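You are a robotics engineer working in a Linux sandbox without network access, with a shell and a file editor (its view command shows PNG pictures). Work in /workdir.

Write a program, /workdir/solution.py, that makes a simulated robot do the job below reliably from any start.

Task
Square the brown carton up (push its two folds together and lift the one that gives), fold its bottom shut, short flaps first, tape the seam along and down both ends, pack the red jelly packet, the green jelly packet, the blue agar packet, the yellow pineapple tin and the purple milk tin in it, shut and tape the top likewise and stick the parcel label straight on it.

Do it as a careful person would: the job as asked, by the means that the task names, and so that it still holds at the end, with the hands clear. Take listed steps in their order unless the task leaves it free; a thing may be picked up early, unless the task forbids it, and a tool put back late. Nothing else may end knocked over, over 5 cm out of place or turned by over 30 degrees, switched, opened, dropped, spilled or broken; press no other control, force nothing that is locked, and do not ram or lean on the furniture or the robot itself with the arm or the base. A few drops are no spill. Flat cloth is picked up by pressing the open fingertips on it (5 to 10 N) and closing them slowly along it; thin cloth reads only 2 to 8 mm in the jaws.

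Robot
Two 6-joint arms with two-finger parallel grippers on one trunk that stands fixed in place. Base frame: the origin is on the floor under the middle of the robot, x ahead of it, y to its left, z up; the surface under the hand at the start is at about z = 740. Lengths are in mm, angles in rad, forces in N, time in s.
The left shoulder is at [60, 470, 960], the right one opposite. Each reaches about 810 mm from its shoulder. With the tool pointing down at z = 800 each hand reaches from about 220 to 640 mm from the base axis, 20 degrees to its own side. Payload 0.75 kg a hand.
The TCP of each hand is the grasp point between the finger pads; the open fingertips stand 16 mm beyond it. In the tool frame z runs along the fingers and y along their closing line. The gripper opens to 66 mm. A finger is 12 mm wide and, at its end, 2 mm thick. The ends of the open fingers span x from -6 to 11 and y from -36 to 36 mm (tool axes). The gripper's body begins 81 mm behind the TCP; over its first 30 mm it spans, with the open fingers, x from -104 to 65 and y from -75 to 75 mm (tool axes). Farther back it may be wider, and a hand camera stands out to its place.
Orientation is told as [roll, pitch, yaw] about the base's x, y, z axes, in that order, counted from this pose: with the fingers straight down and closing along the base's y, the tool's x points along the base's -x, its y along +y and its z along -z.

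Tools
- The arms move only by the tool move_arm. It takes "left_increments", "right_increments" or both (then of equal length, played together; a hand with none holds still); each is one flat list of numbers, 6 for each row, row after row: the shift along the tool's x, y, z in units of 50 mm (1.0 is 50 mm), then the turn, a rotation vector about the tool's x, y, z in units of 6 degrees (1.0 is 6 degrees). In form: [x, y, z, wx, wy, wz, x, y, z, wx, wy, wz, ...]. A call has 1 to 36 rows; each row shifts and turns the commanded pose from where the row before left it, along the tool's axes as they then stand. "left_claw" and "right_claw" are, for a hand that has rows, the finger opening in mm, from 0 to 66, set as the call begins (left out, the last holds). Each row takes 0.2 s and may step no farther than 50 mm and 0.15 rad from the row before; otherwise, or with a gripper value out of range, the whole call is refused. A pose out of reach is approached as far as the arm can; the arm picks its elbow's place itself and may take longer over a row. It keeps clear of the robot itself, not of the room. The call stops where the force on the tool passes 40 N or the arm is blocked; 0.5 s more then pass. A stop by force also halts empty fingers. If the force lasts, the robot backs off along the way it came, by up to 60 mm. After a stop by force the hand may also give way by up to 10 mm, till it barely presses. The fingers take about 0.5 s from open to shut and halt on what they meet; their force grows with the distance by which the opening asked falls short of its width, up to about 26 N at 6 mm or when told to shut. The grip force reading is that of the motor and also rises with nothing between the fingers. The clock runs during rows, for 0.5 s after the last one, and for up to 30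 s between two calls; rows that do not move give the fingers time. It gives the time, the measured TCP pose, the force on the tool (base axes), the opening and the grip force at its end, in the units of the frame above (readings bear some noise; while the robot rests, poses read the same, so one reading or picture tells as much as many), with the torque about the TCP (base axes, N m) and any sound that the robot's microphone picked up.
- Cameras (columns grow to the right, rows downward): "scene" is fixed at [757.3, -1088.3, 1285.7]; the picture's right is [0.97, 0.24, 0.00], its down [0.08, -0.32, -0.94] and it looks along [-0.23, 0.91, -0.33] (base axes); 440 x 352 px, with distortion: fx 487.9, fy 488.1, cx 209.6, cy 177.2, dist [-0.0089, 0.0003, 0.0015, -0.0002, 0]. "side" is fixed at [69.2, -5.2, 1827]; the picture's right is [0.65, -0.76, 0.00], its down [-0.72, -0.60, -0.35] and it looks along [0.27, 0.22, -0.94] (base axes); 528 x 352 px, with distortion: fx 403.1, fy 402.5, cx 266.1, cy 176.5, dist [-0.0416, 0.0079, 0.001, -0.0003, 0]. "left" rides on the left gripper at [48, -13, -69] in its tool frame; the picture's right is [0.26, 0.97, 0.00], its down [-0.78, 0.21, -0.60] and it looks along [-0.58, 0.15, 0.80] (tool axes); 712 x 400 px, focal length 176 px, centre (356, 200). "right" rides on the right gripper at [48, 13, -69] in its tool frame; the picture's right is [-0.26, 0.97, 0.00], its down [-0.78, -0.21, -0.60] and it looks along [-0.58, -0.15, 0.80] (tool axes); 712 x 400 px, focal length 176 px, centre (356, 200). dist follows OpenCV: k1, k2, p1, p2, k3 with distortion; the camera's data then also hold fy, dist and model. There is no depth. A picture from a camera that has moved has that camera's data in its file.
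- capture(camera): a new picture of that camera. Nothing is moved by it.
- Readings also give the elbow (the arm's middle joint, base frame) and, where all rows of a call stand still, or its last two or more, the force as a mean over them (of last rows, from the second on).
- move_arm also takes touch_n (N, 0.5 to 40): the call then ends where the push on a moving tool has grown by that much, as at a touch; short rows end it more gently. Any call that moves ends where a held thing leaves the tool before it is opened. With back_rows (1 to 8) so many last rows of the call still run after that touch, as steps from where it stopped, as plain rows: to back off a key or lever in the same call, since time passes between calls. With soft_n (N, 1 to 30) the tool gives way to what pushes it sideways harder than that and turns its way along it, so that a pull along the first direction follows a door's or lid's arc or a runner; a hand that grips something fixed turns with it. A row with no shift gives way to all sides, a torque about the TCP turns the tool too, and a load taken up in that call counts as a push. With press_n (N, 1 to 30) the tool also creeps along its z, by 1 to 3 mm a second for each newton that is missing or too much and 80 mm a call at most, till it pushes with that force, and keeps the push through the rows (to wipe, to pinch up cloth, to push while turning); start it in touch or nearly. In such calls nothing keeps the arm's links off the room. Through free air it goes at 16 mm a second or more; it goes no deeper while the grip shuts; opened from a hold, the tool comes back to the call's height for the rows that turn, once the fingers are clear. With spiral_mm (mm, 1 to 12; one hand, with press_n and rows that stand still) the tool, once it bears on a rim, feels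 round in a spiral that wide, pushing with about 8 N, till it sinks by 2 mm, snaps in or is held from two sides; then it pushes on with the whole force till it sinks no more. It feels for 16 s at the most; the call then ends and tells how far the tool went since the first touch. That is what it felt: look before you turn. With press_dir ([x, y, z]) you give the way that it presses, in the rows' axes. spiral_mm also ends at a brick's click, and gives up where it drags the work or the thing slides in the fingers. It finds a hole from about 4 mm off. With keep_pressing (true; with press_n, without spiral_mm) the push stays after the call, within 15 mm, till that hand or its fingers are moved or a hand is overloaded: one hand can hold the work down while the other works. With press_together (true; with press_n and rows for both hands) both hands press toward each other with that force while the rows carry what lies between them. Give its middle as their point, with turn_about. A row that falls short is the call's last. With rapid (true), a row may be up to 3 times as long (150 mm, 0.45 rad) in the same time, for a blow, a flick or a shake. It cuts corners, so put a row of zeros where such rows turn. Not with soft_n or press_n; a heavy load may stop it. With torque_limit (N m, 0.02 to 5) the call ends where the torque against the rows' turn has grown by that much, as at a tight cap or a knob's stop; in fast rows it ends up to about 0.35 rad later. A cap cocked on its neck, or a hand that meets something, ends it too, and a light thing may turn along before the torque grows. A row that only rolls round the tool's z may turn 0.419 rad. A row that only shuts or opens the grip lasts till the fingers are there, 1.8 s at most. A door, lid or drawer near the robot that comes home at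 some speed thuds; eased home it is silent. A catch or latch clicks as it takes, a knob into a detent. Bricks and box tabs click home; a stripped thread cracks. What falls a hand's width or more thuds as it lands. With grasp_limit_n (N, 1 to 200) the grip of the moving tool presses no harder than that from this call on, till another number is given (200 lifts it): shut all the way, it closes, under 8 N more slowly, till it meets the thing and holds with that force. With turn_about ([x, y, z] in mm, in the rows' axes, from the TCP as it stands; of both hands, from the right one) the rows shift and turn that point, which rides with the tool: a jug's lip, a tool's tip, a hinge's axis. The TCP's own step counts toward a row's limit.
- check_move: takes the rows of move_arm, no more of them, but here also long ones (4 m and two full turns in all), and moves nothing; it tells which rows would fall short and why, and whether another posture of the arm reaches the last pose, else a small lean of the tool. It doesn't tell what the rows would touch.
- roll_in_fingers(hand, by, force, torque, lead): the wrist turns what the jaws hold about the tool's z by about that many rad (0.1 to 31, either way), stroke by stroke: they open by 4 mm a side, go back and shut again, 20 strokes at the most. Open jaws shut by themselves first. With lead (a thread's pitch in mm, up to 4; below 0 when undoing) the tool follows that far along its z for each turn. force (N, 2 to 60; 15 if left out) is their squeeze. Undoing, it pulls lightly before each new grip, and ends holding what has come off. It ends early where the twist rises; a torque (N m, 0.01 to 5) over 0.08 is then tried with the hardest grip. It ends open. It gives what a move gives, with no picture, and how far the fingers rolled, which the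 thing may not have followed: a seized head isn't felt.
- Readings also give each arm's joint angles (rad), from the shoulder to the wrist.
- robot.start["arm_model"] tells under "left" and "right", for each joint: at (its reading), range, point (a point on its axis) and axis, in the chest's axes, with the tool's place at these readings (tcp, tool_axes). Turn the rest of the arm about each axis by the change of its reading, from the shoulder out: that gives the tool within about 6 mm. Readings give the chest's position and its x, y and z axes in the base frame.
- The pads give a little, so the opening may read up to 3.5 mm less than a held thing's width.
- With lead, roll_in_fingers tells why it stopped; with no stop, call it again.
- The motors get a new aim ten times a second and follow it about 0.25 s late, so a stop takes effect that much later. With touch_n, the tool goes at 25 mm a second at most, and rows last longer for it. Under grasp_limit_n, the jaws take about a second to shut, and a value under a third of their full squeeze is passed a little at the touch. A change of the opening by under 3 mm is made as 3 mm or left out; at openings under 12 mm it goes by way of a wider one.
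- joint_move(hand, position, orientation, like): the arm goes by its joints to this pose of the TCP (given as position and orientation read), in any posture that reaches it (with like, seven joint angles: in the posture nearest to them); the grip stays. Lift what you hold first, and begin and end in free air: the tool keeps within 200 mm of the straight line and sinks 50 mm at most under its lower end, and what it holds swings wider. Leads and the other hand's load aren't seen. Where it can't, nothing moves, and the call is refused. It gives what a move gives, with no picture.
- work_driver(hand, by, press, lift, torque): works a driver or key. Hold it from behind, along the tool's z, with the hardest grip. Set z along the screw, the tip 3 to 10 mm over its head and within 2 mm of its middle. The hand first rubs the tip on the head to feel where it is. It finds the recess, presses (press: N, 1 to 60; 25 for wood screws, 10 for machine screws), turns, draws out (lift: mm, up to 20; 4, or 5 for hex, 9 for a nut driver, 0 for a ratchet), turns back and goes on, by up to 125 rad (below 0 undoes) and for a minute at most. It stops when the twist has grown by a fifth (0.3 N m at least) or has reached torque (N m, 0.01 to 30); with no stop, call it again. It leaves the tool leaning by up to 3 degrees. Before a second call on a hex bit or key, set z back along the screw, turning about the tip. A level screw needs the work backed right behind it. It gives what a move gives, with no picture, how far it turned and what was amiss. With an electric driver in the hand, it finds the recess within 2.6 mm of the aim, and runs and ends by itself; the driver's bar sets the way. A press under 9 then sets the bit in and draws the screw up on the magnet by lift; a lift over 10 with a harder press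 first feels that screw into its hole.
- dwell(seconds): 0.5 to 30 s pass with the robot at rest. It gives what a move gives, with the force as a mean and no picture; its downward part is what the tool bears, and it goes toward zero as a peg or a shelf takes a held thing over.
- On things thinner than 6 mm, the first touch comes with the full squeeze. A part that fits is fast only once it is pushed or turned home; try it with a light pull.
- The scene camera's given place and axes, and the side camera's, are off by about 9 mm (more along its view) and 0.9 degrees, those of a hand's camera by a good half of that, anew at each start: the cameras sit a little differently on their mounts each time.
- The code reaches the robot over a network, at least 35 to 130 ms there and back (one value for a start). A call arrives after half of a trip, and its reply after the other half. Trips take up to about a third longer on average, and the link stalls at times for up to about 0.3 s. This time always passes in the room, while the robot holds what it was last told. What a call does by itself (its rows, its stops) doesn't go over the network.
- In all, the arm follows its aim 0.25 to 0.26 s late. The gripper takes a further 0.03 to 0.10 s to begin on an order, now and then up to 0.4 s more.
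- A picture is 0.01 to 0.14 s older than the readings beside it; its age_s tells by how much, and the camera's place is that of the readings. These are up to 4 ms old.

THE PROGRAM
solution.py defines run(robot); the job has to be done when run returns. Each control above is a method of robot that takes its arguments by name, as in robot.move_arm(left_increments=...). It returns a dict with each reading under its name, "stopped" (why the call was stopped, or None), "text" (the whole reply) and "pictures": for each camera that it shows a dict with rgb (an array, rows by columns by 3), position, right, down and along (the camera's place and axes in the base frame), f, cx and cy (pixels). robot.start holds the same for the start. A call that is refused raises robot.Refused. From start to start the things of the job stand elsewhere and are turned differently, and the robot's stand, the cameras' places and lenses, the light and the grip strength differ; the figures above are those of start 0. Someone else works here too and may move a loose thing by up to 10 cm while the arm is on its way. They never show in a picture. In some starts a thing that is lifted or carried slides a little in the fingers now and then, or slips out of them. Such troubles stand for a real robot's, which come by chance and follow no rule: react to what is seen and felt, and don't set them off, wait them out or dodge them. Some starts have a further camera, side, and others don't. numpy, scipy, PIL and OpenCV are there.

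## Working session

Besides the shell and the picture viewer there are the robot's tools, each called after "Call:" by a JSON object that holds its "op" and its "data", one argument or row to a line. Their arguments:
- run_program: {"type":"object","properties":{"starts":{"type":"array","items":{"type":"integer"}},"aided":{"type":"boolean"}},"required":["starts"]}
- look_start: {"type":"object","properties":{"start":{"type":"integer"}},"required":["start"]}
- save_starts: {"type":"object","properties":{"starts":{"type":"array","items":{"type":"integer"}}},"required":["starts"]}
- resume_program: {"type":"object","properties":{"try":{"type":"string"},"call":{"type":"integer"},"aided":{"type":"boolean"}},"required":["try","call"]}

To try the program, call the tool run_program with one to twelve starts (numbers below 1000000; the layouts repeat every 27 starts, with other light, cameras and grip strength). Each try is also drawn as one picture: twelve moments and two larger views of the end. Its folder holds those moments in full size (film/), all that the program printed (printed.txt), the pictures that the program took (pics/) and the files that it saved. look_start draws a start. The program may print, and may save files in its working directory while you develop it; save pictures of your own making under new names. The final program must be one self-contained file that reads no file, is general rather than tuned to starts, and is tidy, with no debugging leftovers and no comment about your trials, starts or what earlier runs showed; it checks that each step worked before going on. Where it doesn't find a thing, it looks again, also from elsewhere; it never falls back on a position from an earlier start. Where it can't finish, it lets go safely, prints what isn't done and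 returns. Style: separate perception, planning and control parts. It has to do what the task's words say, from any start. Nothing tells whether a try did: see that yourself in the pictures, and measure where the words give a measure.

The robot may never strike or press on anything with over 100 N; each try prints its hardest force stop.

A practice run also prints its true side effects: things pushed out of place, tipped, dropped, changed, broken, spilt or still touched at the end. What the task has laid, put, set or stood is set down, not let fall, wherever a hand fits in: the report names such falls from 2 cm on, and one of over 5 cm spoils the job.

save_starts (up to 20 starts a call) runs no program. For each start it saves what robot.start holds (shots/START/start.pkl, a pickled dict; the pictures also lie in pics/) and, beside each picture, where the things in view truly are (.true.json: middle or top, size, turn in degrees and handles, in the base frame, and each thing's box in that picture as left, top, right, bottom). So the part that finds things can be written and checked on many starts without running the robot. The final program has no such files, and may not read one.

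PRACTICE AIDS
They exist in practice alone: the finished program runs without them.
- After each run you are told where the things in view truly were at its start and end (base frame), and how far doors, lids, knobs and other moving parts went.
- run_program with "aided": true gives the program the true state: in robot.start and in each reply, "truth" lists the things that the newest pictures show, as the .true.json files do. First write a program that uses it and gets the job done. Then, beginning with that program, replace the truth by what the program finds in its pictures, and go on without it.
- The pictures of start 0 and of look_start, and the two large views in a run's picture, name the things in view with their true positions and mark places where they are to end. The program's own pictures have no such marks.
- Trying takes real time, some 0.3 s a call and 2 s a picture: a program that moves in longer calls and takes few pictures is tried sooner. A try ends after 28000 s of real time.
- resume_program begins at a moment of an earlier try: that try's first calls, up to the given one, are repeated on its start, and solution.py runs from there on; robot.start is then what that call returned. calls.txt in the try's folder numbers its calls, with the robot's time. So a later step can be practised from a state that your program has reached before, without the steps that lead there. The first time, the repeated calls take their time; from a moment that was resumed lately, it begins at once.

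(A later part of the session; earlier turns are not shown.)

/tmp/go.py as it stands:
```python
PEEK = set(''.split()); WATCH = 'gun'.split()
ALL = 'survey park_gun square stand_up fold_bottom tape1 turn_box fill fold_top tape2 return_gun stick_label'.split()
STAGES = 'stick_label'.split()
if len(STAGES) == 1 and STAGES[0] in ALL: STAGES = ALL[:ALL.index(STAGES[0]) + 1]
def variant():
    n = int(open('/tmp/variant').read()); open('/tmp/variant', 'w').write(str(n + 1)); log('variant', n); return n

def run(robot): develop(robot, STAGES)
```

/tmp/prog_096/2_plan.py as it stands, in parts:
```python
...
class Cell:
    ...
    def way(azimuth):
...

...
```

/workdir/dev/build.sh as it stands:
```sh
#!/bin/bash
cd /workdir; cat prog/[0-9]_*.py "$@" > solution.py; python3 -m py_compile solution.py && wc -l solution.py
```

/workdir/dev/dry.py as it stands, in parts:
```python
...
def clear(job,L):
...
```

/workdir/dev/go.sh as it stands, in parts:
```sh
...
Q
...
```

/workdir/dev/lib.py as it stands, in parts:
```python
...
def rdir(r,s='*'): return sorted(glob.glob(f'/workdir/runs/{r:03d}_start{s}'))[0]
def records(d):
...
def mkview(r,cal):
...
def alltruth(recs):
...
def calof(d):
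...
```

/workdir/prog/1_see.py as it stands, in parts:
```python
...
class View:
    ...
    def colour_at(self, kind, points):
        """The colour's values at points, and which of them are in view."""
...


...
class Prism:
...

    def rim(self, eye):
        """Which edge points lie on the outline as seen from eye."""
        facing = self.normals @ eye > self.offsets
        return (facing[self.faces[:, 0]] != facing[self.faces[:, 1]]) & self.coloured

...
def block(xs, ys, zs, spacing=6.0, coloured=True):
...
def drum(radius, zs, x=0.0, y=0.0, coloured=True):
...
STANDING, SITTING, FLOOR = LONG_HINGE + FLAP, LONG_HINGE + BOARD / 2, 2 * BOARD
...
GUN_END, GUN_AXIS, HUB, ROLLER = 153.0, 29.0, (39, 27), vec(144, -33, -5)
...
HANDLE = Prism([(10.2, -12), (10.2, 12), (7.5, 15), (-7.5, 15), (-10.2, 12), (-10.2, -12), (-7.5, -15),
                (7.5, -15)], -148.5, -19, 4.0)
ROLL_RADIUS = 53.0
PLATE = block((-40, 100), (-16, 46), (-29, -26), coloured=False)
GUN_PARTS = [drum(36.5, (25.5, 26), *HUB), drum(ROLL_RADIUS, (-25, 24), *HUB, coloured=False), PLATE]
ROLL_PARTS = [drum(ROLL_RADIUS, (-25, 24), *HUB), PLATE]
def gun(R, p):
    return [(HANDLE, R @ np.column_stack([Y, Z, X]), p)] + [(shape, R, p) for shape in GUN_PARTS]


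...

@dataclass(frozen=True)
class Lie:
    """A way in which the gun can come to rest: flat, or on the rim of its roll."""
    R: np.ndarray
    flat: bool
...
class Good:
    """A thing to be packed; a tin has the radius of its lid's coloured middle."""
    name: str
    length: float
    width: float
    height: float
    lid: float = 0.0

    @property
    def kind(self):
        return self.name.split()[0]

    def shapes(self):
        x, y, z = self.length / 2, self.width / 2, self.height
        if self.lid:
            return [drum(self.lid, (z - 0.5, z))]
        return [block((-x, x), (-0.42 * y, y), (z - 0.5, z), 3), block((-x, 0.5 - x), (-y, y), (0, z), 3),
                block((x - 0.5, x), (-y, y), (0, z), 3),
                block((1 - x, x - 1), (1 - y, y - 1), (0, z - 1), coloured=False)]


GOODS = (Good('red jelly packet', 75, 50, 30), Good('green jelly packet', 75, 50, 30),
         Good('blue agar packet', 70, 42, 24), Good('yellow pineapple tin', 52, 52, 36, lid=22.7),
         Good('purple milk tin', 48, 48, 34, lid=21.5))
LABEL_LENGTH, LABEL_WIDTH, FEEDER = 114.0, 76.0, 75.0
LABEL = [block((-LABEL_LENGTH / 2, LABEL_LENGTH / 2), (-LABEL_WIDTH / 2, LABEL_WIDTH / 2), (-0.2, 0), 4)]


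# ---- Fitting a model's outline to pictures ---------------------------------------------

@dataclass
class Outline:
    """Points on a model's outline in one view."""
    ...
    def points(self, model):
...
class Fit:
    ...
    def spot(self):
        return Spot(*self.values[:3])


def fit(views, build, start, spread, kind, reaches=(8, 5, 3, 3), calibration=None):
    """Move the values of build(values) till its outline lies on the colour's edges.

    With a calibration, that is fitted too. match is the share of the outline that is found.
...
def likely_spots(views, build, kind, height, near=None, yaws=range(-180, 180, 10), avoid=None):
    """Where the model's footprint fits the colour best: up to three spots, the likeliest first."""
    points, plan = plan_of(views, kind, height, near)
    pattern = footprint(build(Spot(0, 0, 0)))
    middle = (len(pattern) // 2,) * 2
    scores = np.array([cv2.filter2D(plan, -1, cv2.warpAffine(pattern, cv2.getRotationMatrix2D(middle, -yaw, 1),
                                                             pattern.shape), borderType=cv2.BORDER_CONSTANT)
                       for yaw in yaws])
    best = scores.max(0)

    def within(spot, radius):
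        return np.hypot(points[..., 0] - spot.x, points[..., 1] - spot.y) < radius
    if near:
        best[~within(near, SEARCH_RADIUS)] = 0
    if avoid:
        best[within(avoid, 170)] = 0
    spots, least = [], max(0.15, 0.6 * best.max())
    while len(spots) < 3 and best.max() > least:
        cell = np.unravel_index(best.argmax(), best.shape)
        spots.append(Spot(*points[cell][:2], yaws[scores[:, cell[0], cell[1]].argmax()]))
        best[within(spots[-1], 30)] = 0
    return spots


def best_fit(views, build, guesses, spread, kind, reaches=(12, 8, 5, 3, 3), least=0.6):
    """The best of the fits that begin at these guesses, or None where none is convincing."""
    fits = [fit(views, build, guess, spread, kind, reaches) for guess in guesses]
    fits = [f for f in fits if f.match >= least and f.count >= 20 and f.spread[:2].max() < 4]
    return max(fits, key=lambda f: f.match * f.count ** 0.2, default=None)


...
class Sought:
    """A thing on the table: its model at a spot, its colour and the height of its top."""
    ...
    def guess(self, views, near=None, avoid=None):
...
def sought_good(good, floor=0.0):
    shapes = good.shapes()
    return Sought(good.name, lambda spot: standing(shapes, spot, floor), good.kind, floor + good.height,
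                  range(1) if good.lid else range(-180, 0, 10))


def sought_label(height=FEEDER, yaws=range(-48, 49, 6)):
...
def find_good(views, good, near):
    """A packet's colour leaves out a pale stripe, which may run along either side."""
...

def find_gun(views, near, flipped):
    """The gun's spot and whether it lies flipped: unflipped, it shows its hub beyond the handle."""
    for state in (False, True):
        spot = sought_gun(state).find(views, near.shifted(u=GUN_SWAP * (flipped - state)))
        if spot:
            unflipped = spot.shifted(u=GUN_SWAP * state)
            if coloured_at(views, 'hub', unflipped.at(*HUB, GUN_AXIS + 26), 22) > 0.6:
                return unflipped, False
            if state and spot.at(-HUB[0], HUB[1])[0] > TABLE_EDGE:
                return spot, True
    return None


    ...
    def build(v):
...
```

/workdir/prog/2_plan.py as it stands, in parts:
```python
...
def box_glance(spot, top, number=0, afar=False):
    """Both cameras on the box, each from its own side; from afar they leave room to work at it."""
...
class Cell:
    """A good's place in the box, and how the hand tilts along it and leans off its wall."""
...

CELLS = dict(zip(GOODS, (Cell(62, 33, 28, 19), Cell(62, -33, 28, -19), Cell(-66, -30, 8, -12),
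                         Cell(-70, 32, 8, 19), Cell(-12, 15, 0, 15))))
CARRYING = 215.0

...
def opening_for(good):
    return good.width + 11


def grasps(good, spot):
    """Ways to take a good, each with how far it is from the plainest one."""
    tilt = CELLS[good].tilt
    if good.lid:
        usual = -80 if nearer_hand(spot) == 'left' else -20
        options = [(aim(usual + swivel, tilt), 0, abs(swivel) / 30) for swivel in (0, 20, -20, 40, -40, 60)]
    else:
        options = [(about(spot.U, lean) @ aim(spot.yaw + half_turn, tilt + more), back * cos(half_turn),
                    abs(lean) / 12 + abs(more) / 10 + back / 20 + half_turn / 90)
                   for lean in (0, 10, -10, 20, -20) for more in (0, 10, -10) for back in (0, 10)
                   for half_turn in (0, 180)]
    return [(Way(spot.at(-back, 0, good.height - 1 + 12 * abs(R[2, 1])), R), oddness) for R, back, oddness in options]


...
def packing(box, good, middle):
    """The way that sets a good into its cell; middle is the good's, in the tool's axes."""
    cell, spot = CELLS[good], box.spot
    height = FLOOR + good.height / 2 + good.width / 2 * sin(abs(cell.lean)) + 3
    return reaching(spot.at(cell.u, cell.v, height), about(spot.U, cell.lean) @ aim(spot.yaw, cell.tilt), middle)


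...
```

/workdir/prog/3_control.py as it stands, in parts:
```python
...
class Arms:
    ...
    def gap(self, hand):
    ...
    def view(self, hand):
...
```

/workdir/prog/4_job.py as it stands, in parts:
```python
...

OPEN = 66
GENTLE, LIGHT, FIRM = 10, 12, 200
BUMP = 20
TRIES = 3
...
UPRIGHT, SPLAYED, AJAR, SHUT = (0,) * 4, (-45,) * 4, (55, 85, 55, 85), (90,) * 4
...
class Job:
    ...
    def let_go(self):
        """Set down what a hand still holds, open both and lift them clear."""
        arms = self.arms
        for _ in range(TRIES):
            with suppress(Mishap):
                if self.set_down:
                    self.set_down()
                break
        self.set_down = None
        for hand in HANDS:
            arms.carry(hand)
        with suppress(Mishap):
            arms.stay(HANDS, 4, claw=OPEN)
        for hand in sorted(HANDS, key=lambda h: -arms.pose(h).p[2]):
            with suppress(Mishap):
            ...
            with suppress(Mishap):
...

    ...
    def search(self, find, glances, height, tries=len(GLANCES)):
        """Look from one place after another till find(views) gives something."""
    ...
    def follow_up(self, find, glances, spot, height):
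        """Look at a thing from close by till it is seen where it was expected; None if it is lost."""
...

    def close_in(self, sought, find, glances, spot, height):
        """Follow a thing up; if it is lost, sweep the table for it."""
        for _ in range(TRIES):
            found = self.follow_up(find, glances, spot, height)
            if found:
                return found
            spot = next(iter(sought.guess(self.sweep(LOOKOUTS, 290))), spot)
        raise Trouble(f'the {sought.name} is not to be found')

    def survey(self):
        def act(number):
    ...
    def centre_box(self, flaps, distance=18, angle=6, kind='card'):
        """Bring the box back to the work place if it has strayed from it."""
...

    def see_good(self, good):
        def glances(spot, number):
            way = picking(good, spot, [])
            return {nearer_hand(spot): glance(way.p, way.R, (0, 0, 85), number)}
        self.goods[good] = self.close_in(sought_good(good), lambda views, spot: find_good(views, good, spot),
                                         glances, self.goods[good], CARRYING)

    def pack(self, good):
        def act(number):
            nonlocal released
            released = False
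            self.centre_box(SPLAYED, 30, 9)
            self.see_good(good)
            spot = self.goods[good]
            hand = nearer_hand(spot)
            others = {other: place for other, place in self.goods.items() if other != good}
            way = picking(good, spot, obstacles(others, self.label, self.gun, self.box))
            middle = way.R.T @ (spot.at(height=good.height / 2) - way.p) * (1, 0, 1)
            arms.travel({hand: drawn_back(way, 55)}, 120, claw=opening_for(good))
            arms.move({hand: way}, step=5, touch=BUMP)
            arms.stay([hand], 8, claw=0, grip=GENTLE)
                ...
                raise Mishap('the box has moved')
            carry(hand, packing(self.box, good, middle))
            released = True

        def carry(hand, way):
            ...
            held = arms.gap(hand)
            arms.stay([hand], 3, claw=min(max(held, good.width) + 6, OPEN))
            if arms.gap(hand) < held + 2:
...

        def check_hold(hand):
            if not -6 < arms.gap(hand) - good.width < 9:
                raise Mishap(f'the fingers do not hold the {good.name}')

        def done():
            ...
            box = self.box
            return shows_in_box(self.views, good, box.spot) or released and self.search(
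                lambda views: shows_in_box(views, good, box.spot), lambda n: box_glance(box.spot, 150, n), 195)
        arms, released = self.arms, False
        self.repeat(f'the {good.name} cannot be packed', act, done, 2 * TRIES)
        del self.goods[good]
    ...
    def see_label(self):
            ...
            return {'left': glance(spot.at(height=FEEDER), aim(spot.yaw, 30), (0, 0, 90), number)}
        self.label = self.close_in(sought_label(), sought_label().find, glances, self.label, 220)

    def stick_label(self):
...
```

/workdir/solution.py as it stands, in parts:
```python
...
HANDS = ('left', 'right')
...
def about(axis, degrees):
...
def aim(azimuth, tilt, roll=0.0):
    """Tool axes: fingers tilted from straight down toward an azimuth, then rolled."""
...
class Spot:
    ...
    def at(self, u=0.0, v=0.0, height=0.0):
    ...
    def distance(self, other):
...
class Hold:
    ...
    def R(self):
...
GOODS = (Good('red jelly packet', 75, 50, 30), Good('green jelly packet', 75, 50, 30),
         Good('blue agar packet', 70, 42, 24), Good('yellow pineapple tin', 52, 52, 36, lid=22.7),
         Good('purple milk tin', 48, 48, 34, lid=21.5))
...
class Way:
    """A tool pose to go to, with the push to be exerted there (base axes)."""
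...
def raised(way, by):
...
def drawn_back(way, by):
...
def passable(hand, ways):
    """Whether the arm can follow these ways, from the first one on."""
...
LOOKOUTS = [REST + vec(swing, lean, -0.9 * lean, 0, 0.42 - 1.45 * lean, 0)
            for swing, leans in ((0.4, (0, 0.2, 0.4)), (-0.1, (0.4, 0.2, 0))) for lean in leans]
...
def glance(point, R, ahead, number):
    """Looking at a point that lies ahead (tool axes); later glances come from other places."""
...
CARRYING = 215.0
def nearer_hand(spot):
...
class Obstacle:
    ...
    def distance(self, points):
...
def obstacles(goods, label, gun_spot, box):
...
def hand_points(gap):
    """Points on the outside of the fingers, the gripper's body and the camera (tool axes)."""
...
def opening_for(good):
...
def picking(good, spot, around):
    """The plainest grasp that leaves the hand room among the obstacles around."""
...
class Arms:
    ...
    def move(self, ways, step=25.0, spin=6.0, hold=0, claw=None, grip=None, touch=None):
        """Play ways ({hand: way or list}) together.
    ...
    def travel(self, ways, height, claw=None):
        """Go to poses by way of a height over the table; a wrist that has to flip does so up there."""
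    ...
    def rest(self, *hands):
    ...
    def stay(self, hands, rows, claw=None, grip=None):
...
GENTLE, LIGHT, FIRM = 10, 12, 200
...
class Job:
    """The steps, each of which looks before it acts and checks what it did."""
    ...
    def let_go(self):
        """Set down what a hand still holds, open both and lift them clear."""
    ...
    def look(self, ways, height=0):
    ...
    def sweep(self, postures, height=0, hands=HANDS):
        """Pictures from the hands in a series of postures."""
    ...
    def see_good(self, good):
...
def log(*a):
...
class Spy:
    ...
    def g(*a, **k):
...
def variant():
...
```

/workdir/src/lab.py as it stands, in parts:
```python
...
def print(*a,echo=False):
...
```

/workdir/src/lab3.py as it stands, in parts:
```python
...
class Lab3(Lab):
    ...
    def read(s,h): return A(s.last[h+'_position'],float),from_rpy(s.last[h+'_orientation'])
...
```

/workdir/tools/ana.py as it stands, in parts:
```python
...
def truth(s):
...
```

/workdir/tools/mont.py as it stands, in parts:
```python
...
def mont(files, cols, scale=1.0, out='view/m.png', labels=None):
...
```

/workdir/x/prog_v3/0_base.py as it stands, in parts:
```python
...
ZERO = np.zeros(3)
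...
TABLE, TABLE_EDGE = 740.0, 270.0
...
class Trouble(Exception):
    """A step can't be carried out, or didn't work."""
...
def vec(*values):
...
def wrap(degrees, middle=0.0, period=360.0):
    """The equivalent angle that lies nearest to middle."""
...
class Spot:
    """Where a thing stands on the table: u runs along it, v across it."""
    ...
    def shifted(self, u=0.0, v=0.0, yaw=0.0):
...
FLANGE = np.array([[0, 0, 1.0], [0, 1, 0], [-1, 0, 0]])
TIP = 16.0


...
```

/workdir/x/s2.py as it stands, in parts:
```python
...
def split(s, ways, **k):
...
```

```bash
cd /workdir && cat > x/tumble.py <<'E'
def _tumble_one(self, good, how):
    arms = self.arms
    self.see_good(good); spot = self.goods[good]; hand = nearer_hand(spot)
    mid = spot.at(height=good.height / 2)
    opts = []
    for az in ([spot.yaw, spot.yaw + 180] if not good.lid else [-80, -50, -20, 100, 10, -110]):
        for t0, t1 in ((-30, 50), (50, -30), (-20, 55), (55, -20), (-35, 40), (40, -35)):
            if how == 'side':
                R0 = aim(az, 0); way = Way(spot.at(0, 0, good.height - 1), R0)
                T = about(spot.U, 50 * np.sign(t0)); h1 = 33
            else:
                R0 = aim(az, t0); way = Way(mid + Z * 6 - R0[:, 2] * 6, R0)
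                T = aim(az, t1) @ R0.T; h1 = good.length / 2 + 6
            for dx in (0, 20, 40):
                end = Way(spot.at(height=h1) + X * dx + T @ (way.p - mid), T @ R0)
                ways = [drawn_back(way, 55), way, raised(way, 60), raised(end, 50), end, drawn_back(end, 45), raised(drawn_back(end, 45), 60)]
                others = {o: p for o, p in self.goods.items() if o != good}
                pts = hand_points(60)
                room = min(ob.distance(pts @ w.R.T + w.p) for w in ways for ob in obstacles(others, self.label, self.gun, self.box))
                if passable(hand, ways): opts.append((min(room, 8), -len(opts), ways))
    if not opts: log('NOWAY', good.name); return
    room, _, ways = max(opts, key=lambda o: o[:2]); log('TUMBLE', good.name, how, room)
    arms.travel({hand: ways[0]}, 200, claw=opening_for(good))
    arms.move({hand: ways[1]}, step=6)
    arms.stay([hand], 8, claw=0, grip=FIRM if good.lid else 14)
    arms.move({hand: ways[2:5]}, step=12)
    arms.stay([hand], 4, claw=66)
    arms.move({hand: ways[5:]}, step=12)
    arms.rest(hand)
PLANS = [('end', 'side', 'end', 'end', 'end'), ('side', 'end', 'side', 'end', 'end')]
def _tumble(self):
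    plan = PLANS[variant() % len(PLANS)]
    for good, how in list(zip(GOODS, plan))[::-1]:
        try: _tumble_one(self, good, how)
        except Trouble as e: log('EXC', repr(e)); self.let_go()
    self.sweep(LOOKOUTS, 290)
    for n, t in self.arms.robot.truth.items():
        if n in [g.name for g in GOODS]: log('NOW', n, t['centre'], t['yaw'], t['tilt'])
def _shots(self):
    for good in GOODS:
        spot = self.goods[good]; way = picking(good, spot, [])
        for n in range(4):
            with suppress(Mishap): self.look({nearer_hand(spot): glance(way.p, way.R, (0, 0, 85), n)}, CARRYING if n == 0 else 150)
    self.arms.rest(*HANDS)
Job.tumble = _tumble; Job.shots = _shots
E
V=0 dev/go.sh "turn_box tumble shots" "" x/tumble.py; grep -c . solution.py; grep -H "DONE turn_box" runs/138_*/log.txt | cut -c1-70
```

```text
2686 solution.py
2137
runs/138_start1022/log.txt:DONE turn_box 175 [464.0, 47.0, 787.0] y-50
runs/138_start1023/log.txt:DONE turn_box 175 [465.0, 52.0, 787.0] y-50
runs/138_start1024/log.txt:DONE turn_box 174 [461.0, 46.0, 787.0] y-51
runs/138_start1025/log.txt:DONE turn_box 176 [457.0, 56.0, 787.0] y-50
runs/138_start1026/log.txt:DONE turn_box 176 [460.0, 56.0, 787.0] y-48
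runs/138_start1027/log.txt:DONE turn_box 177 [459.0, 52.0, 787.0] y-49
runs/138_start1028/log.txt:DONE turn_box 175 [461.0, 49.0, 787.0] y-49
runs/138_start1029/log.txt:DONE turn_box 176 [455.0, 51.0, 787.0] y-50
runs/138_start1030/log.txt:DONE turn_box 266 [460.0, 59.0, 787.0] y-49
runs/138_start1031/log.txt:DONE turn_box 190 [464.0, 57.0, 787.0] y-50
```

Call:
{"op": "resume_program", "data": {
  "try": "138_start1025",
  "call": 176,
  "aided": true
}}

```text
start 1025: the program ran to its end; ended at 640 s after 110 calls; force stops 0; side effects: none; picture: runs/139_start1025/film.png
truly, at the start (base frame, mm): brown carton middle [476.0, 39.0, 742.0], turned -102.0 degrees; red jelly packet middle [330.0, 269.0, 755.0], turned -101.0 degrees; brown carton inside top [437.0, 47.0, 818.0], turned -102.0 degrees; green jelly packet middle [411.0, 234.0, 755.0], turned -80.0 degrees; blue agar packet middle [408.0, 384.0, 752.0], turned -123.0 degrees; yellow pineapple tin middle [322.0, 401.0, 758.0], turned -90.0 degrees; purple milk tin middle [372.0, -446.0, 757.0], turned -90.0 degrees; parcel label middle [550.0, 277.0, 815.0], turned -119.0 degrees; brown carton back bottom flap middle [362.0, -90.0, 751.0], turned to 0.0 degrees (shut 90.0, open 0.0); brown carton front bottom flap middle [394.0, 57.0, 742.0], turned to 0.0 degrees (shut 90.0, open 0.0); brown carton back wall middle [444.0, -108.0, 751.0], turned to 178.0 degrees (shut 90.0, open 0.0); brown carton left bottom flap middle [404.0, 85.0, 748.0], turned to 0.0 degrees (shut 90.0, open 0.0); label feeder middle [572.0, 265.0, 777.0], turned -119.0 degrees; brown carton left wall middle [483.0, 68.0, 748.0], turned to 2.0 degrees (shut 90.0, open 0.0); brown carton back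 top flap middle [526.0, -126.0, 751.0], turned to 0.0 degrees (shut 90.0, open 0.0); brown carton front top flap middle [558.0, 21.0, 742.0], turned to 0.0 degrees (shut 90.0, open 0.0)
truly, at the end (base frame, mm): brown carton middle [457.0, 56.0, 787.0], turned -50.0 degrees; red jelly packet middle [316.0, 258.0, 777.0], turned -102.0 degrees; green jelly packet middle [431.0, 231.0, 755.0], turned -84.0 degrees; blue agar packet middle [403.0, 381.0, 775.0], turned 56.0 degrees; yellow pineapple tin middle [263.0, 392.0, 766.0], turned -166.0 degrees; purple milk tin middle [369.0, -434.0, 764.0], turned -170.0 degrees; parcel label middle [550.0, 277.0, 815.0], turned -119.0 degrees; red tape gun middle [472.0, -560.0, 767.0], turned -180.0 degrees; label feeder middle [572.0, 265.0, 777.0], turned -119.0 degrees; brown carton right top flap middle [470.0, -78.0, 867.0], turned to -0.5 degrees (shut 90.0, open 0.0); brown carton left top flap middle [332.0, 85.0, 867.0], turned to 0.8 degrees (shut 90.0, open 0.0); brown carton front top flap middle [457.0, 56.0, 871.0], turned to 0.5 degrees (shut 90.0, open 0.0); brown carton back top flap middle [345.0, -48.0, 871.0], turned to 0.6 degrees (shut 90.0, open 0.0); brown carton right wall middle [470.0, -78.0, 787.0], turned to 87.4 degrees (shut 90.0, open 0.0); brown carton left wall middle [332.0, 85.0, 787.0], turned to 87.4 degrees (shut 90.0, open 0.0); brown carton back wall middle [344.0, -48.0, 787.0], turned to 92.6 degrees (shut 90.0, open 0.0)
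truly, parts that move: brown carton back bottom flap turns from 90 (shut) to 0 (open) degrees: 0 at the start, -1.5 to 90.5 on the way, 90.3 at the end; brown carton front bottom flap turns from 90 (shut) to 0 (open) degrees: 0 at the start, -1.5 to 90.5 on the way, 90.4 at the end; brown carton back wall turns from 90 (shut) to 0 (open) degrees: 178 at the start, 45 to 178 on the way, 92.6 at the end; brown carton left bottom flap turns from 90 (shut) to 0 (open) degrees: 0 at the start, -1.6 to 172 on the way, 95 at the end; brown carton left wall turns from 90 (shut) to 0 (open) degrees: 2 at the start, 2 to 135 on the way, 87.4 at the end; brown carton back top flap turns from 90 (shut) to 0 (open) degrees: 0 at the start, -0.2 to 1.3 on the way, 0.6 at the end; brown carton front top flap turns from 90 (shut) to 0 (open) degrees: 0 at the start, -0.4 to 7 on the way, 0.5 at the end; brown carton left top flap turns from 90 (shut) to 0 (open) degrees: 0 at the start, -0.5 to 0.8 on the way, 0.8 at the end
tumble 245; shots 286;
```

```bash
cd /workdir && grep -E "TUMBLE|NOW|EXC|STOP" runs/139_start1025/log.txt | cut -c1-150; cat > x/t3.py <<'E'
exec(open('/workdir/dev/lib.py').read())
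d=rdir(int(sys.argv[1])); R=[r for r in records(d) if r['tag']=='shots']
mont([cv2.imread(r['file'])[0:230,190:520] for r in R],4,1.15,'view/m.png',[str(r['n']) for r in R])
E
python3 x/t3.py 139
```

```text
TUMBLE purple milk tin end 8
TUMBLE yellow pineapple tin end 8
TUMBLE blue agar packet end 8
TUMBLE green jelly packet side -43.04502915559885
TUMBLE red jelly packet end -26.978518148516315
NOW red jelly packet [316.0, 258.0, 777.0] -102.0 90
NOW green jelly packet [431.0, 231.0, 755.0] -84.0 0
NOW blue agar packet [403.0, 381.0, 775.0] 56.0 90
NOW yellow pineapple tin [263.0, 392.0, 766.0] -166.0 90
NOW purple milk tin [369.0, -434.0, 764.0] -170.0 90
```

View /workdir/view/m.png

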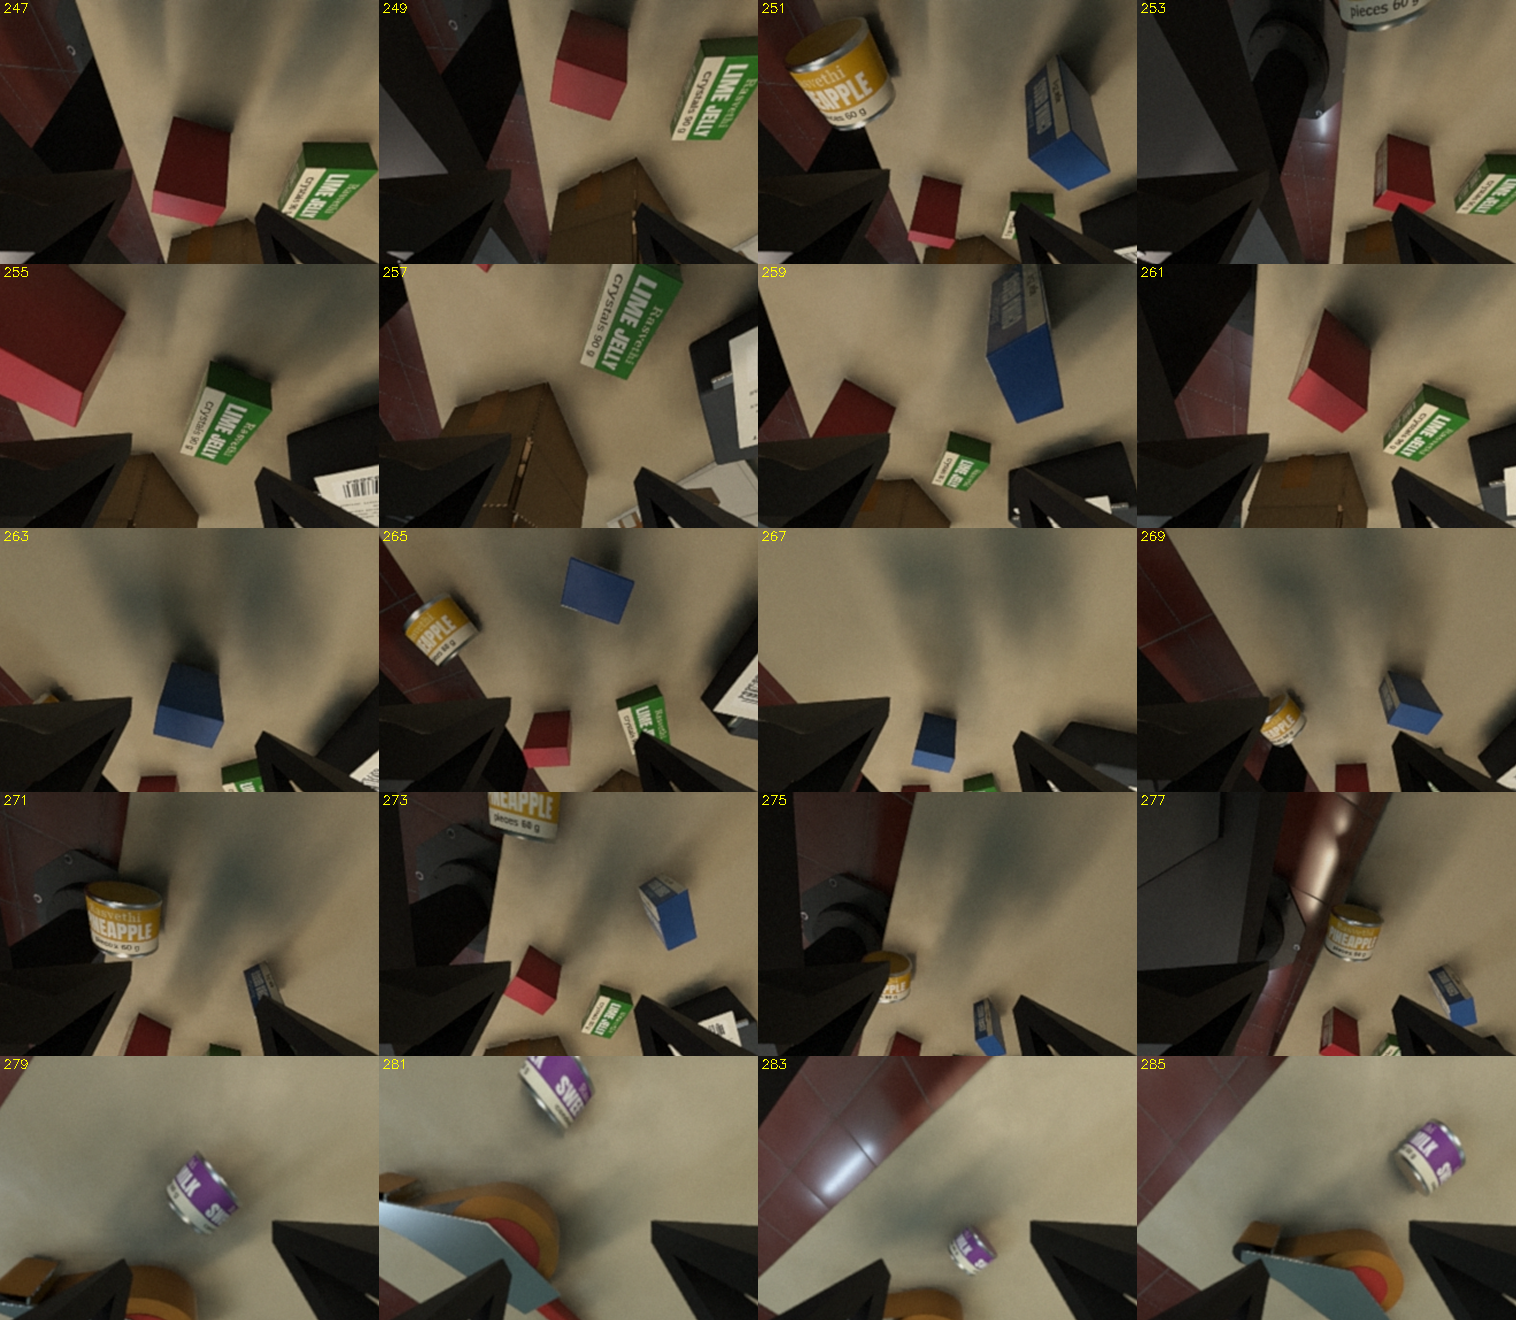

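```bash
cd /workdir && cat > x/t4.py <<'E'
exec(open('/workdir/dev/lib.py').read())
TUMBLES=(about(X,180),about(X,90),about(Y,90))
def sought_tumbled(good,R):
    x,y,z=half=vec(good.length,good.width,good.height)/2
    shape=drum(x,(-0.4*z,z-1)) if good.lid else block((-x,x),(-y,y),(-z,z),3)
    size=np.abs(R)@half*2
    return Sought(good.name,lambda spot:[(shape,about(Z,spot.yaw)@R,spot.at(height=size[2]/2))],good.kind,size[2]*HF,range(-180,180 if good.lid else 0,15))
HF=0.8
def tryall(views,good,near,avoid):
    out=[]
    for k,s in enumerate([sought_good(good)]+[sought_tumbled(good,R) for R in TUMBLES[:2 if good.lid else 3]]):
        gs=s.guess(views,near,avoid)
        gs=[g.shifted(yaw=a) for g in gs[:2] for a in ((0,) if k==0 else (0,60,120) if not good.lid else (0,90,180,270) if k==2 else (0,))]
        fits=[fit(views,lambda v:s.build(Spot(*v)),astuple(g),(15,15,25),good.kind,(12,8,5,3,3)) for g in gs]
        f=max(fits,key=lambda f:f.match*f.count**.2,default=None)
        out.append(f'{"UDSE"[k]} '+('None' if f is None else f'{np.round(f.values).astype(int)} m{f.match:.2f} n{f.count}'))
    return ' | '.join(out)
if __name__=='__main__':
    cal=calof(rdir(138,1025)); gun_=Spot(472,-575,0)
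    R=records(rdir(139)); T=alltruth(R[-30:])
    sweep=[mkview(r,cal) for r in R if r['tag']=='tumble'][-12:]
    shots=[mkview(r,cal) for r in R if r['tag']=='shots']
    for i,good in enumerate(GOODS):
        t=T[good.name]; print(good.name,t['centre'],t['yaw'],t['tilt']); t0=time.time()
        print('  sweep',tryall(sweep,good,None,gun_),round(time.time()-t0,1))
        near=Spot(*t['centre'][:2],0)
        print('  one  ',tryall(shots[4*i:4*i+1],good,near,None))
        print('  four ',tryall(shots[4*i:4*i+4],good,near,None))
    R=records(rdir(138,1025)); good=GOODS[0]; near=Spot(330,260,0)
    print('side: 329 259 -100')
    print('  sweep',tryall([mkview(r,cal) for r in R if 211<r['n']<229],good,None,gun_))
    print('  one  ',tryall([mkview(r,cal) for r in R if r['n']==199],good,near,None))
    print('  four ',tryall([mkview(r,cal) for r in R if 199<=r['n']<=210],good,near,None))
E
python3 x/t4.py
```

```text
red jelly packet [316.0, 258.0, 777.0] -102.0 90
  sweep U [ 233 -418  -88] m0.28 n85 | D [ 230 -387  -90] m0.33 n87 | S [340 251 -14] m0.30 n102 | E [ 323  256 -103] m0.63 n207 2.7
  one   U [ 200  301 -140] m0.64 n37 | D [316 187 -13] m0.62 n65 | S [223 314 -90] m0.88 n23 | E [323 255  75] m0.94 n96
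  four  U [326 221 -14] m0.31 n142 | D [325 230 -90] m0.34 n132 | S [318 239  56] m0.36 n138 | E [ 323  255 -104] m0.85 n334
green jelly packet [431.0, 231.0, 755.0] -84.0 0
  sweep U [438 230 -83] m0.61 n305 | D [438 229 -83] m0.42 n175 | S [446 230 -87] m0.30 n125 | E [ 444  243 -178] m0.31 n128 2.5
  one   U [438 231 -84] m0.83 n85 | D [438 230  97] m0.54 n48 | S [432 257 -75] m0.23 n21 | E [434 271 -75] m0.20 n17
  four  U [438 230 -83] m0.80 n317 | D [438 230 -83] m0.56 n199 | S [438 244 -79] m0.24 n83 | E [ 435  244 -161] m0.16 n53
blue agar packet [403.0, 381.0, 775.0] 56.0 90
  sweep U [428 361 -27] m0.15 n73 | D [ 420  399 -114] m0.11 n45 | S [420 406  89] m0.24 n90 | E [ 409  379 -124] m0.48 n161 2.6
  one   U [388 347 -34] m0.69 n40 | D [403 351 -34] m0.51 n31 | S [408 356 -34] m0.46 n28 | E [ 410  382 -124] m0.97 n30
  four  U [400 363 -93] m0.10 n25 | D [404 351 -34] m0.20 n52 | S [410 360   5] m0.12 n34 | E [ 410  381 -125] m0.79 n124
yellow pineapple tin [263.0, 392.0, 766.0] -166.0 90
  sweep U [276 388   0] m0.12 n12 | D [ 270  388 -180] m0.12 n13 | S [ 270  388 -167] m0.38 n44 1.9
  one   U [272 401   0] m0.38 n10 | D [267 403 -28] m0.30 n9 | S [ 267  405 -167] m0.71 n15
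  four  U [272 402   0] m0.23 n18 | D [266 410 -27] m0.20 n22 | S [267 401  14] m0.69 n77
purple milk tin [369.0, -434.0, 764.0] -170.0 90
  sweep U [ 240 -654    0] m0.53 n19 | D [ 235 -675  -90] m0.29 n17 | S [ 377 -424    6] m0.57 n97 2.0
  one   U [ 374 -421    0] m0.19 n7 | D [ 378 -418  -75] m0.15 n7 | S [ 378 -427   10] m0.47 n21
  four  U [ 376 -419    0] m0.21 n24 | D [ 375 -414   98] m0.20 n30 | S [ 379 -436 -170] m0.36 n61
side: 329 259 -100
  sweep U [228 485 -86] m0.28 n65 | D [ 213  373 -180] m0.46 n66 | S [ 240 -378  -90] m0.39 n79 | E [236 366   0] m0.46 n72
  one   U [ 204  304 -140] m0.69 n47 | D [207 296 -90] m0.73 n27 | S [224 321 -89] m0.76 n26 | E [257 336 -48] m0.47 n20
  four  U [321 300 -54] m0.18 n98 | D [348 256 -99] m0.48 n217 | S [318 284 -10] m0.35 n169 | E [ 218  149 -136] m0.39 n98
```

```bash
cd /workdir && grep -n "TABLE_EDGE" prog/*.py | cut -c1-170; python3 - <<'E'
import re
p='/workdir/prog/1_see.py'; s=open(p).read()
s=s.replace("""    best = scores.max(0)

    def within""","""    best = scores.max(0) * (points[..., 0] > TABLE_EDGE - 10)

    def within""")
open(p,'w').write(s)
E
python3 x/t4.py | grep -A3 -E "red|side|purple"
```

```text
prog/0_base.py:26:TABLE, TABLE_EDGE = 740.0, 270.0
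prog/1_see.py:604:            if state and spot.at(-HUB[0], HUB[1])[0] > TABLE_EDGE:
prog/1_see.py:617:        score = np.where(cells[..., 0] > TABLE_EDGE + 15, 0.0, -np.inf)
red jelly packet [316.0, 258.0, 777.0] -102.0 90
  sweep U [313 250 -13] m0.24 n99 | D [322 233  79] m0.22 n79 | S [340 251 -14] m0.30 n102 | E [ 323  256 -103] m0.63 n207 2.5
  one   U [313 172 -11] m0.48 n58 | D [316 187 -13] m0.62 n65 | S [317 212 -13] m0.44 n39 | E [ 323  254 -103] m0.96 n100
  four  U [326 221 -14] m0.31 n142 | D [325 230 -90] m0.34 n132 | S [318 239  56] m0.36 n138 | E [ 323  255 -104] m0.85 n334
--
purple milk tin [369.0, -434.0, 764.0] -170.0 90
  sweep U [ 376 -419    0] m0.34 n46 | D [ 375 -419 -188] m0.23 n37 | S [ 377 -424    6] m0.57 n97 1.9
  one   U [ 374 -421    0] m0.19 n7 | D [ 378 -418  -75] m0.15 n7 | S [ 378 -427   10] m0.47 n21
  four  U [ 376 -419    0] m0.21 n24 | D [ 375 -414   98] m0.20 n30 | S [ 379 -436 -170] m0.36 n61
side: 329 259 -100
  sweep U [ 331 -731 -179] m0.20 n59 | D [ 330 -773 -180] m0.37 n78 | S [ 336  257 -100] m0.39 n146 | E [334 270 -11] m0.20 n72
  one   U [ 326  226 -101] m0.39 n45 | D [ 327  227 -101] m0.35 n36 | S [ 336  258 -100] m0.61 n63 | E [258 338   0] m0.41 n16
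  four  U [321 300 -54] m0.18 n98 | D [348 256 -99] m0.48 n217 | S [318 284 -10] m0.35 n169 | E [339 269  -8] m0.52 n215
```

```bash
cd /workdir && cp -r prog x/prog_v4 && python3 - <<'E'
p='/workdir/prog/1_see.py'; s=open(p).read()
def rep(a,b):
    global s
    assert s.count(a)==1,(s.count(a),a)
    s=s.replace(a,b)
rep("""    def rim(self, eye):
""","""    def moved(self, R, p=ZERO):
        self.normals, self.directions, self.points = self.normals @ R.T, self.directions @ R.T, self.points @ R.T + p
        self.offsets = self.offsets + self.normals @ p
        return self

    def rim(self, eye):
""")
rep("""                (7.5, -15)], -148.5, -19, 4.0)
""","""                (7.5, -15)], -148.5, -19, 4.0).moved(np.column_stack([Y, Z, X]))
""")
rep("GUN_PARTS = [drum(36.5, (25.5, 26), *HUB), drum(","GUN_PARTS = [HANDLE, drum(36.5, (25.5, 26), *HUB), drum(")
rep("""    return [(HANDLE, R @ np.column_stack([Y, Z, X]), p)] + [(shape, R, p) for shape in GUN_PARTS]
""","""    return [(shape, R, p) for shape in GUN_PARTS]
""")
rep('''@dataclass(frozen=True)
class Good:
    """A thing to be packed; a tin has the radius of its lid's coloured middle."""
''','''RIGHT_WAY_UP, UPSIDE_DOWN, ON_SIDE, ON_END = range(4)


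@dataclass(frozen=True)
class Good:
    """A thing to be packed, with its size as it lies; a tin has the radius of its lid's coloured middle."""
''')
rep('''    lid: float = 0.0

    @property
    def kind(self):
        return self.name.split()[0]

    def shapes(self):
        x, y, z = self.length / 2, self.width / 2, self.height
        if self.lid:
            return [drum(self.lid, (z - 0.5, z))]
''','''    lid: float = 0.0
    lie: int = RIGHT_WAY_UP

    @property
    def kind(self):
        return self.name.split()[0]

    @property
    def round(self):
        return self.lid > 0 and self.lie != ON_SIDE

    def lies(self):
        """The ways in which it can come to rest."""
        return [self, replace(self, lie=UPSIDE_DOWN), replace(self, width=self.height, height=self.width, lie=ON_SIDE),
                replace(self, length=self.height, height=self.length, lie=ON_END)][:3 if self.lid else 4]

    def shapes(self):
        """Its coloured parts: the print on a tin's wall, and on a packet's top and sides, leaves a stripe pale."""
        x, y, z = self.length / 2, self.width / 2, self.height
        if self.round:
            return [drum(self.lid, (z - 0.5, z)) if self.lie == RIGHT_WAY_UP else drum(x, (1, 0.7 * z))]
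        if self.lid:
            return [drum(x, (-0.4 * y, y - 1)).moved(about(X, 90), Z * x)]
        if self.lie in (UPSIDE_DOWN, ON_END):
            return [block((-x, x), (-y, y), (0, z), 3)]
''')
rep("range(1) if good.lid else range(-180, 0, 10))","range(1) if good.round else range(-180, 0, 10))")
rep('''def find_gun(views, near, flipped):
''','''def find_fallen_good(views, good, avoid):
    """The good as it lies and its spot, wherever it is and however it has tumbled."""
    options = [(0.0, None, None)]
    for lying in good.lies():
        sought = sought_good(lying)
        guesses = [astuple(spot.shifted(yaw=yaw)) for spot in sought.guess(views, avoid=avoid)
                   for yaw in range(0, 1 if lying.round else 360, 90)]
        found = best_fit(views, lambda v: sought.build(Spot(*v)), guesses, (15, 15, 25), good.kind, least=0.3)
        if found:
            options.append((found.match * found.count ** 0.2, lying, replace(found.spot, yaw=wrap(found.spot.yaw, -90, 180))))
    return max(options, key=lambda option: option[0])[1:]


def find_gun(views, near, flipped):
''')
open(p,'w').write(s)
E
cat > x/t5.py <<'E'
exec(open('/workdir/dev/lib.py').read())
_bf=best_fit; LOG=[]
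def best_fit(views,build,guesses,spread,kind,reaches=(12,8,5,3,3),least=0.6):
    f=_bf(views,build,guesses,spread,kind,reaches,0.1); LOG.append('None' if f is None else f'{np.round(f.values).astype(int)} m{f.match:.2f} n{f.count}')
    return f if f and f.match>=least else None
def test(views,good,t,gun_):
    LOG.clear(); t0=time.time(); l,s=find_fallen_good(views,good,gun_)
    print(good.kind,t['centre'],t['yaw'],t['tilt'],'->',l and l.lie,'|',' | '.join(LOG),round(time.time()-t0,1))
if __name__=='__main__':
    cal=calof(rdir(138,1025)); gun_=Spot(472,-575,0)
    R=records(rdir(139)); T=alltruth(R[-30:])
    sweep=[mkview(r,cal) for r in R if r['tag']=='tumble'][-12:]
    for good in GOODS: test(sweep,good,T[good.name],gun_)
    R=records(rdir(138,1025)); T=alltruth(R[-30:])
    for a,b in ((211,229),(241,259)):
        sweep=[mkview(r,cal) for r in R if a<r['n']<b]
        for good in GOODS: test(sweep,good,T[good.name],gun_)
E
python3 x/t5.py
```

```text
red [316.0, 258.0, 777.0] -102.0 90 -> 3 | [321 235 258] m0.25 n113 | [320 246 -16] m0.24 n86 | [ 313  257 -192] m0.26 n94 | [ 323  256 -103] m0.63 n207 3.1
green [431.0, 231.0, 755.0] -84.0 0 -> 0 | [438 230 -83] m0.61 n305 | [438 229 -83] m0.42 n175 | [447 230  93] m0.37 n159 | [ 444  243 -178] m0.31 n128 3.5
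blue [403.0, 381.0, 775.0] 56.0 90 -> 3 | [409 356  62] m0.17 n73 | [421 395  55] m0.11 n43 | [422 372 119] m0.15 n59 | [ 409  379 -124] m0.48 n159 3.6
yellow [263.0, 392.0, 766.0] -166.0 90 -> 2 | None | None | [ 270  388 -167] m0.38 n44 1.5
purple [369.0, -434.0, 764.0] -170.0 90 -> 2 | [ 376 -419    0] m0.34 n46 | [ 375 -419   -8] m0.23 n37 | [ 377 -424    5] m0.55 n92 1.6
red [329.0, 259.0, 765.0] -100.0 90 -> 2 | [ 411 -746    0] m0.25 n93 | [ 330 -773 -180] m0.37 n78 | [ 336  258 -100] m0.45 n197 | [334 271 -11] m0.20 n73 4.3
green [411.0, 234.0, 755.0] -80.0 0 -> 0 | [417 233 -80] m0.60 n292 | [435 236 -80] m0.35 n144 | [427 234  95] m0.37 n159 | [ 424  246 -171] m0.33 n132 3.3
blue [408.0, 384.0, 752.0] -123.0 0 -> 0 | [ 415  384 -123] m0.68 n297 | [ 415  384 -123] m0.42 n159 | [ 420  379 -122] m0.44 n164 | [411 369 -28] m0.41 n146 3.3
yellow [322.0, 401.0, 758.0] -90.0 0 -> 0 | [329 400   1] m0.93 n100 | [333 401   1] m0.23 n30 | [336 402 -29] m0.30 n40 1.6
purple [372.0, -446.0, 757.0] -90.0 0 -> 0 | [ 383 -446    0] m0.91 n124 | [ 382 -451   -6] m0.45 n76 | [ 381 -452  191] m0.54 n91 1.6
red [329.0, 259.0, 765.0] -100.0 90 -> 2 | [ 409 -746    0] m0.24 n89 | [ 328 -773 -180] m0.35 n77 | [ 336  258 -100] m0.43 n190 | [335 272 -13] m0.19 n67 3.8
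green [411.0, 234.0, 755.0] -80.0 0 -> 0 | [418 233 -80] m0.61 n304 | [435 236 -80] m0.35 n147 | [426 234  97] m0.35 n151 | [ 418  244 -150] m0.27 n109 3.4
blue [408.0, 384.0, 752.0] -123.0 0 -> 0 | [ 415  384 -123] m0.70 n307 | [ 415  384 -123] m0.44 n164 | [ 420  379 -122] m0.42 n158 | [410 370 -33] m0.35 n122 3.4
yellow [322.0, 401.0, 758.0] -90.0 0 -> 0 | [329 400   1] m0.91 n98 | [334 401   2] m0.25 n32 | [336 403 -23] m0.30 n40 1.5
purple [372.0, -446.0, 757.0] -90.0 0 -> 0 | [ 383 -446    0] m0.97 n128 | [ 382 -451  -15] m0.44 n77 | [ 380 -445    6] m0.54 n93 1.7
```

```bash
cd /workdir && python3 - <<'E'
def edit(p,pairs):
    s=open(p).read()
    for a,b in pairs:
        assert s.count(a)==1,(s.count(a),a)
        s=s.replace(a,b)
    open(p,'w').write(s)
edit('/workdir/prog/1_see.py',[("""            options.append((found.match * found.count ** 0.2, lying, replace(found.spot, yaw=wrap(found.spot.yaw, -90, 180))))
""","""            options.append((found.merit, lying, replace(found.spot, yaw=wrap(found.spot.yaw, -90, 180))))
"""),
("""        return Spot(*self.values[:3])
""","""        return Spot(*self.values[:3])

    @property
    def merit(self):
        return self.match * self.count ** 0.2
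"""),
("key=lambda f: f.match * f.count ** 0.2, default=None)","key=lambda f: f.merit, default=None)")])
edit('/workdir/prog/2_plan.py',[("""CELLS = dict(zip(GOODS, (Cell(62, 33, 28, 19), Cell(62, -33, 28, -19), Cell(-66, -30, 8, -12),
                         Cell(-70, 32, 8, 19), Cell(-12, 15, 0, 15))))
""","""CELLS = {'red': Cell(62, 33, 28, 19), 'green': Cell(62, -33, 28, -19), 'blue': Cell(-66, -30, 8, -12),
         'yellow': Cell(-70, 32, 8, 19), 'purple': Cell(-12, 15, 0, 15)}
"""),
("    return good.width + 11\n","    return min(good.width + (11 if good.lie == RIGHT_WAY_UP else 22), OPEN)\n"),
("""    tilt = CELLS[good].tilt
    if good.lid:""","""    tilt = CELLS[good.kind].tilt
    if good.round:"""),
("cell, spot = CELLS[good], box.spot","cell, spot = CELLS[good.kind], box.spot")])
edit('/workdir/prog/0_base.py',[("TIP = 16.0\n","TIP, OPEN = 16.0, 66\n")])
edit('/workdir/prog/4_job.py',[("OPEN = 66\n",""),
('''    def close_in(self, sought, find, glances, spot, height):
        """Follow a thing up; if it is lost, sweep the table for it."""
        for _ in range(TRIES):
            found = self.follow_up(find, glances, spot, height)
            if found:
                return found
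            spot = next(iter(sought.guess(self.sweep(LOOKOUTS, 290))), spot)
        raise Trouble(f'the {sought.name} is not to be found')

''',''),
('''    def see_good(self, good):
        def glances(spot, number):
            way = picking(good, spot, [])
            return {nearer_hand(spot): glance(way.p, way.R, (0, 0, 85), number)}
        self.goods[good] = self.close_in(sought_good(good), lambda views, spot: find_good(views, good, spot),
                                         glances, self.goods[good], CARRYING)
''','''    def see_good(self, good, astray):
        """Update its spot and give it as it lies; if it may have tumbled, look from high up first."""
        def glances(spot, number):
            way = picking(good, spot, [])
            return {nearer_hand(spot): glance(way.p, way.R, (0, 0, 85), number)}
        for number in range(TRIES):
            lying, spot = good, self.goods[good]
            if astray or number:
                lying, spot = find_fallen_good(self.sweep(LOOKOUTS, 290), good, self.gun)
            if lying == good:
                spot = self.follow_up(lambda views, near: find_good(views, good, near), glances, spot, CARRYING)
            if spot:
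                self.goods[good] = spot
                return lying
        raise Trouble(f'the {good.name} is not to be found')
'''),
('''            nonlocal released
            released = False
            self.centre_box(SPLAYED, 30, 9)
            self.see_good(good)
            spot = self.goods[good]
''','''            nonlocal lying, released
            released = False
            self.centre_box(SPLAYED, 30, 9)
            lying = self.see_good(good, number > 0)
            spot = self.goods[good]
'''),
('''            way = picking(good, spot, obstacles(others, self.label, self.gun, self.box))
            middle = way.R.T @ (spot.at(height=good.height / 2) - way.p) * (1, 0, 1)
            arms.travel({hand: drawn_back(way, 55)}, 120, claw=opening_for(good))
''','''            way = picking(lying, spot, obstacles(others, self.label, self.gun, self.box))
            middle = way.R.T @ (spot.at(height=lying.height / 2) - way.p) * (1, 0, 1)
            arms.travel({hand: drawn_back(way, 55)}, 120 if lying == good else CARRYING, claw=opening_for(lying))
'''),
("packing(self.box, good, middle))","packing(self.box, lying, middle))"),
("claw=min(max(held, good.width) + 6, OPEN))","claw=min(max(held, lying.width) + 6, OPEN))"),
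("arms.gap(hand) - good.width < 9","arms.gap(hand) - lying.width < 9"),
('''            return shows_in_box(self.views, good, box.spot) or released and self.search(
                lambda views: shows_in_box(views, good, box.spot), lambda n: box_glance(box.spot, 150, n), 195)
        arms, released = self.arms, False
''','''            return shows_in_box(self.views, lying, box.spot) or released and self.search(
                lambda views: shows_in_box(views, lying, box.spot), lambda n: box_glance(box.spot, 150, n), 195)
        arms, lying, released = self.arms, good, False
'''),
('''        self.label = self.close_in(sought_label(), sought_label().find, glances, self.label, 220)
''','''        for _ in range(TRIES):
            found = self.follow_up(sought_label().find, glances, self.label, 220)
            if found:
                self.label = found
                return
            self.label = next(iter(sought_label().guess(self.sweep(LOOKOUTS, 290))), self.label)
        raise Trouble('the label is not to be found')
''')])
E
grep -n "\.name" prog/*.py | cut -c1-140; grep -n "OPEN" prog/2_plan.py | head; sed -i 's/self.see_good(good);/self.see_good(good, False);/' x/tumble.py; grep -n "see_good\|close_in\|CELLS" dev/*.py | cut -c1-160
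cat > x/chk.py <<'E'
_sib = shows_in_box
def shows_in_box(views, good, spot):
    cells = np.array([[spot.at(u, v, FLOOR + good.height) for u in range(-100, 101, 4)] for v in range(-70, 71, 4)])
    patches = (((value > 0.7) & shown).astype(np.uint8) for value, shown in (view.colour_at(good.kind, cells) for view in views))
    log('   INBOX', good.kind, good.lie, [int(cv2.morphologyEx(patch, cv2.MORPH_OPEN, np.ones((3, 3), np.uint8)).sum()) for patch in patches])
    return _sib(views, good, spot)
E
cat x/tumble.py x/chk.py > x/e.py; V=0 dev/go.sh "tumble fill fold_top" "" x/e.py
```

```text
prog/1_see.py:332:        return self.name.split()[0]
prog/1_see.py:596:    return Sought(good.name, lambda spot: standing(shapes, spot, floor), good.kind, floor + good.height,
prog/2_plan.py:681:    raise Unreachable(f'the {good.name} lies out of reach')
prog/4_job.py:572:        raise Trouble(f'the {good.name} is not to be found')
prog/4_job.py:612:                raise Mishap(f'the fingers do not hold the {good.name}')
prog/4_job.py:620:        self.repeat(f'the {good.name} cannot be packed', act, done, 2 * TRIES)
653:    return min(good.width + (11 if good.lie == RIGHT_WAY_UP else 22), OPEN)
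2737 solution.py
```

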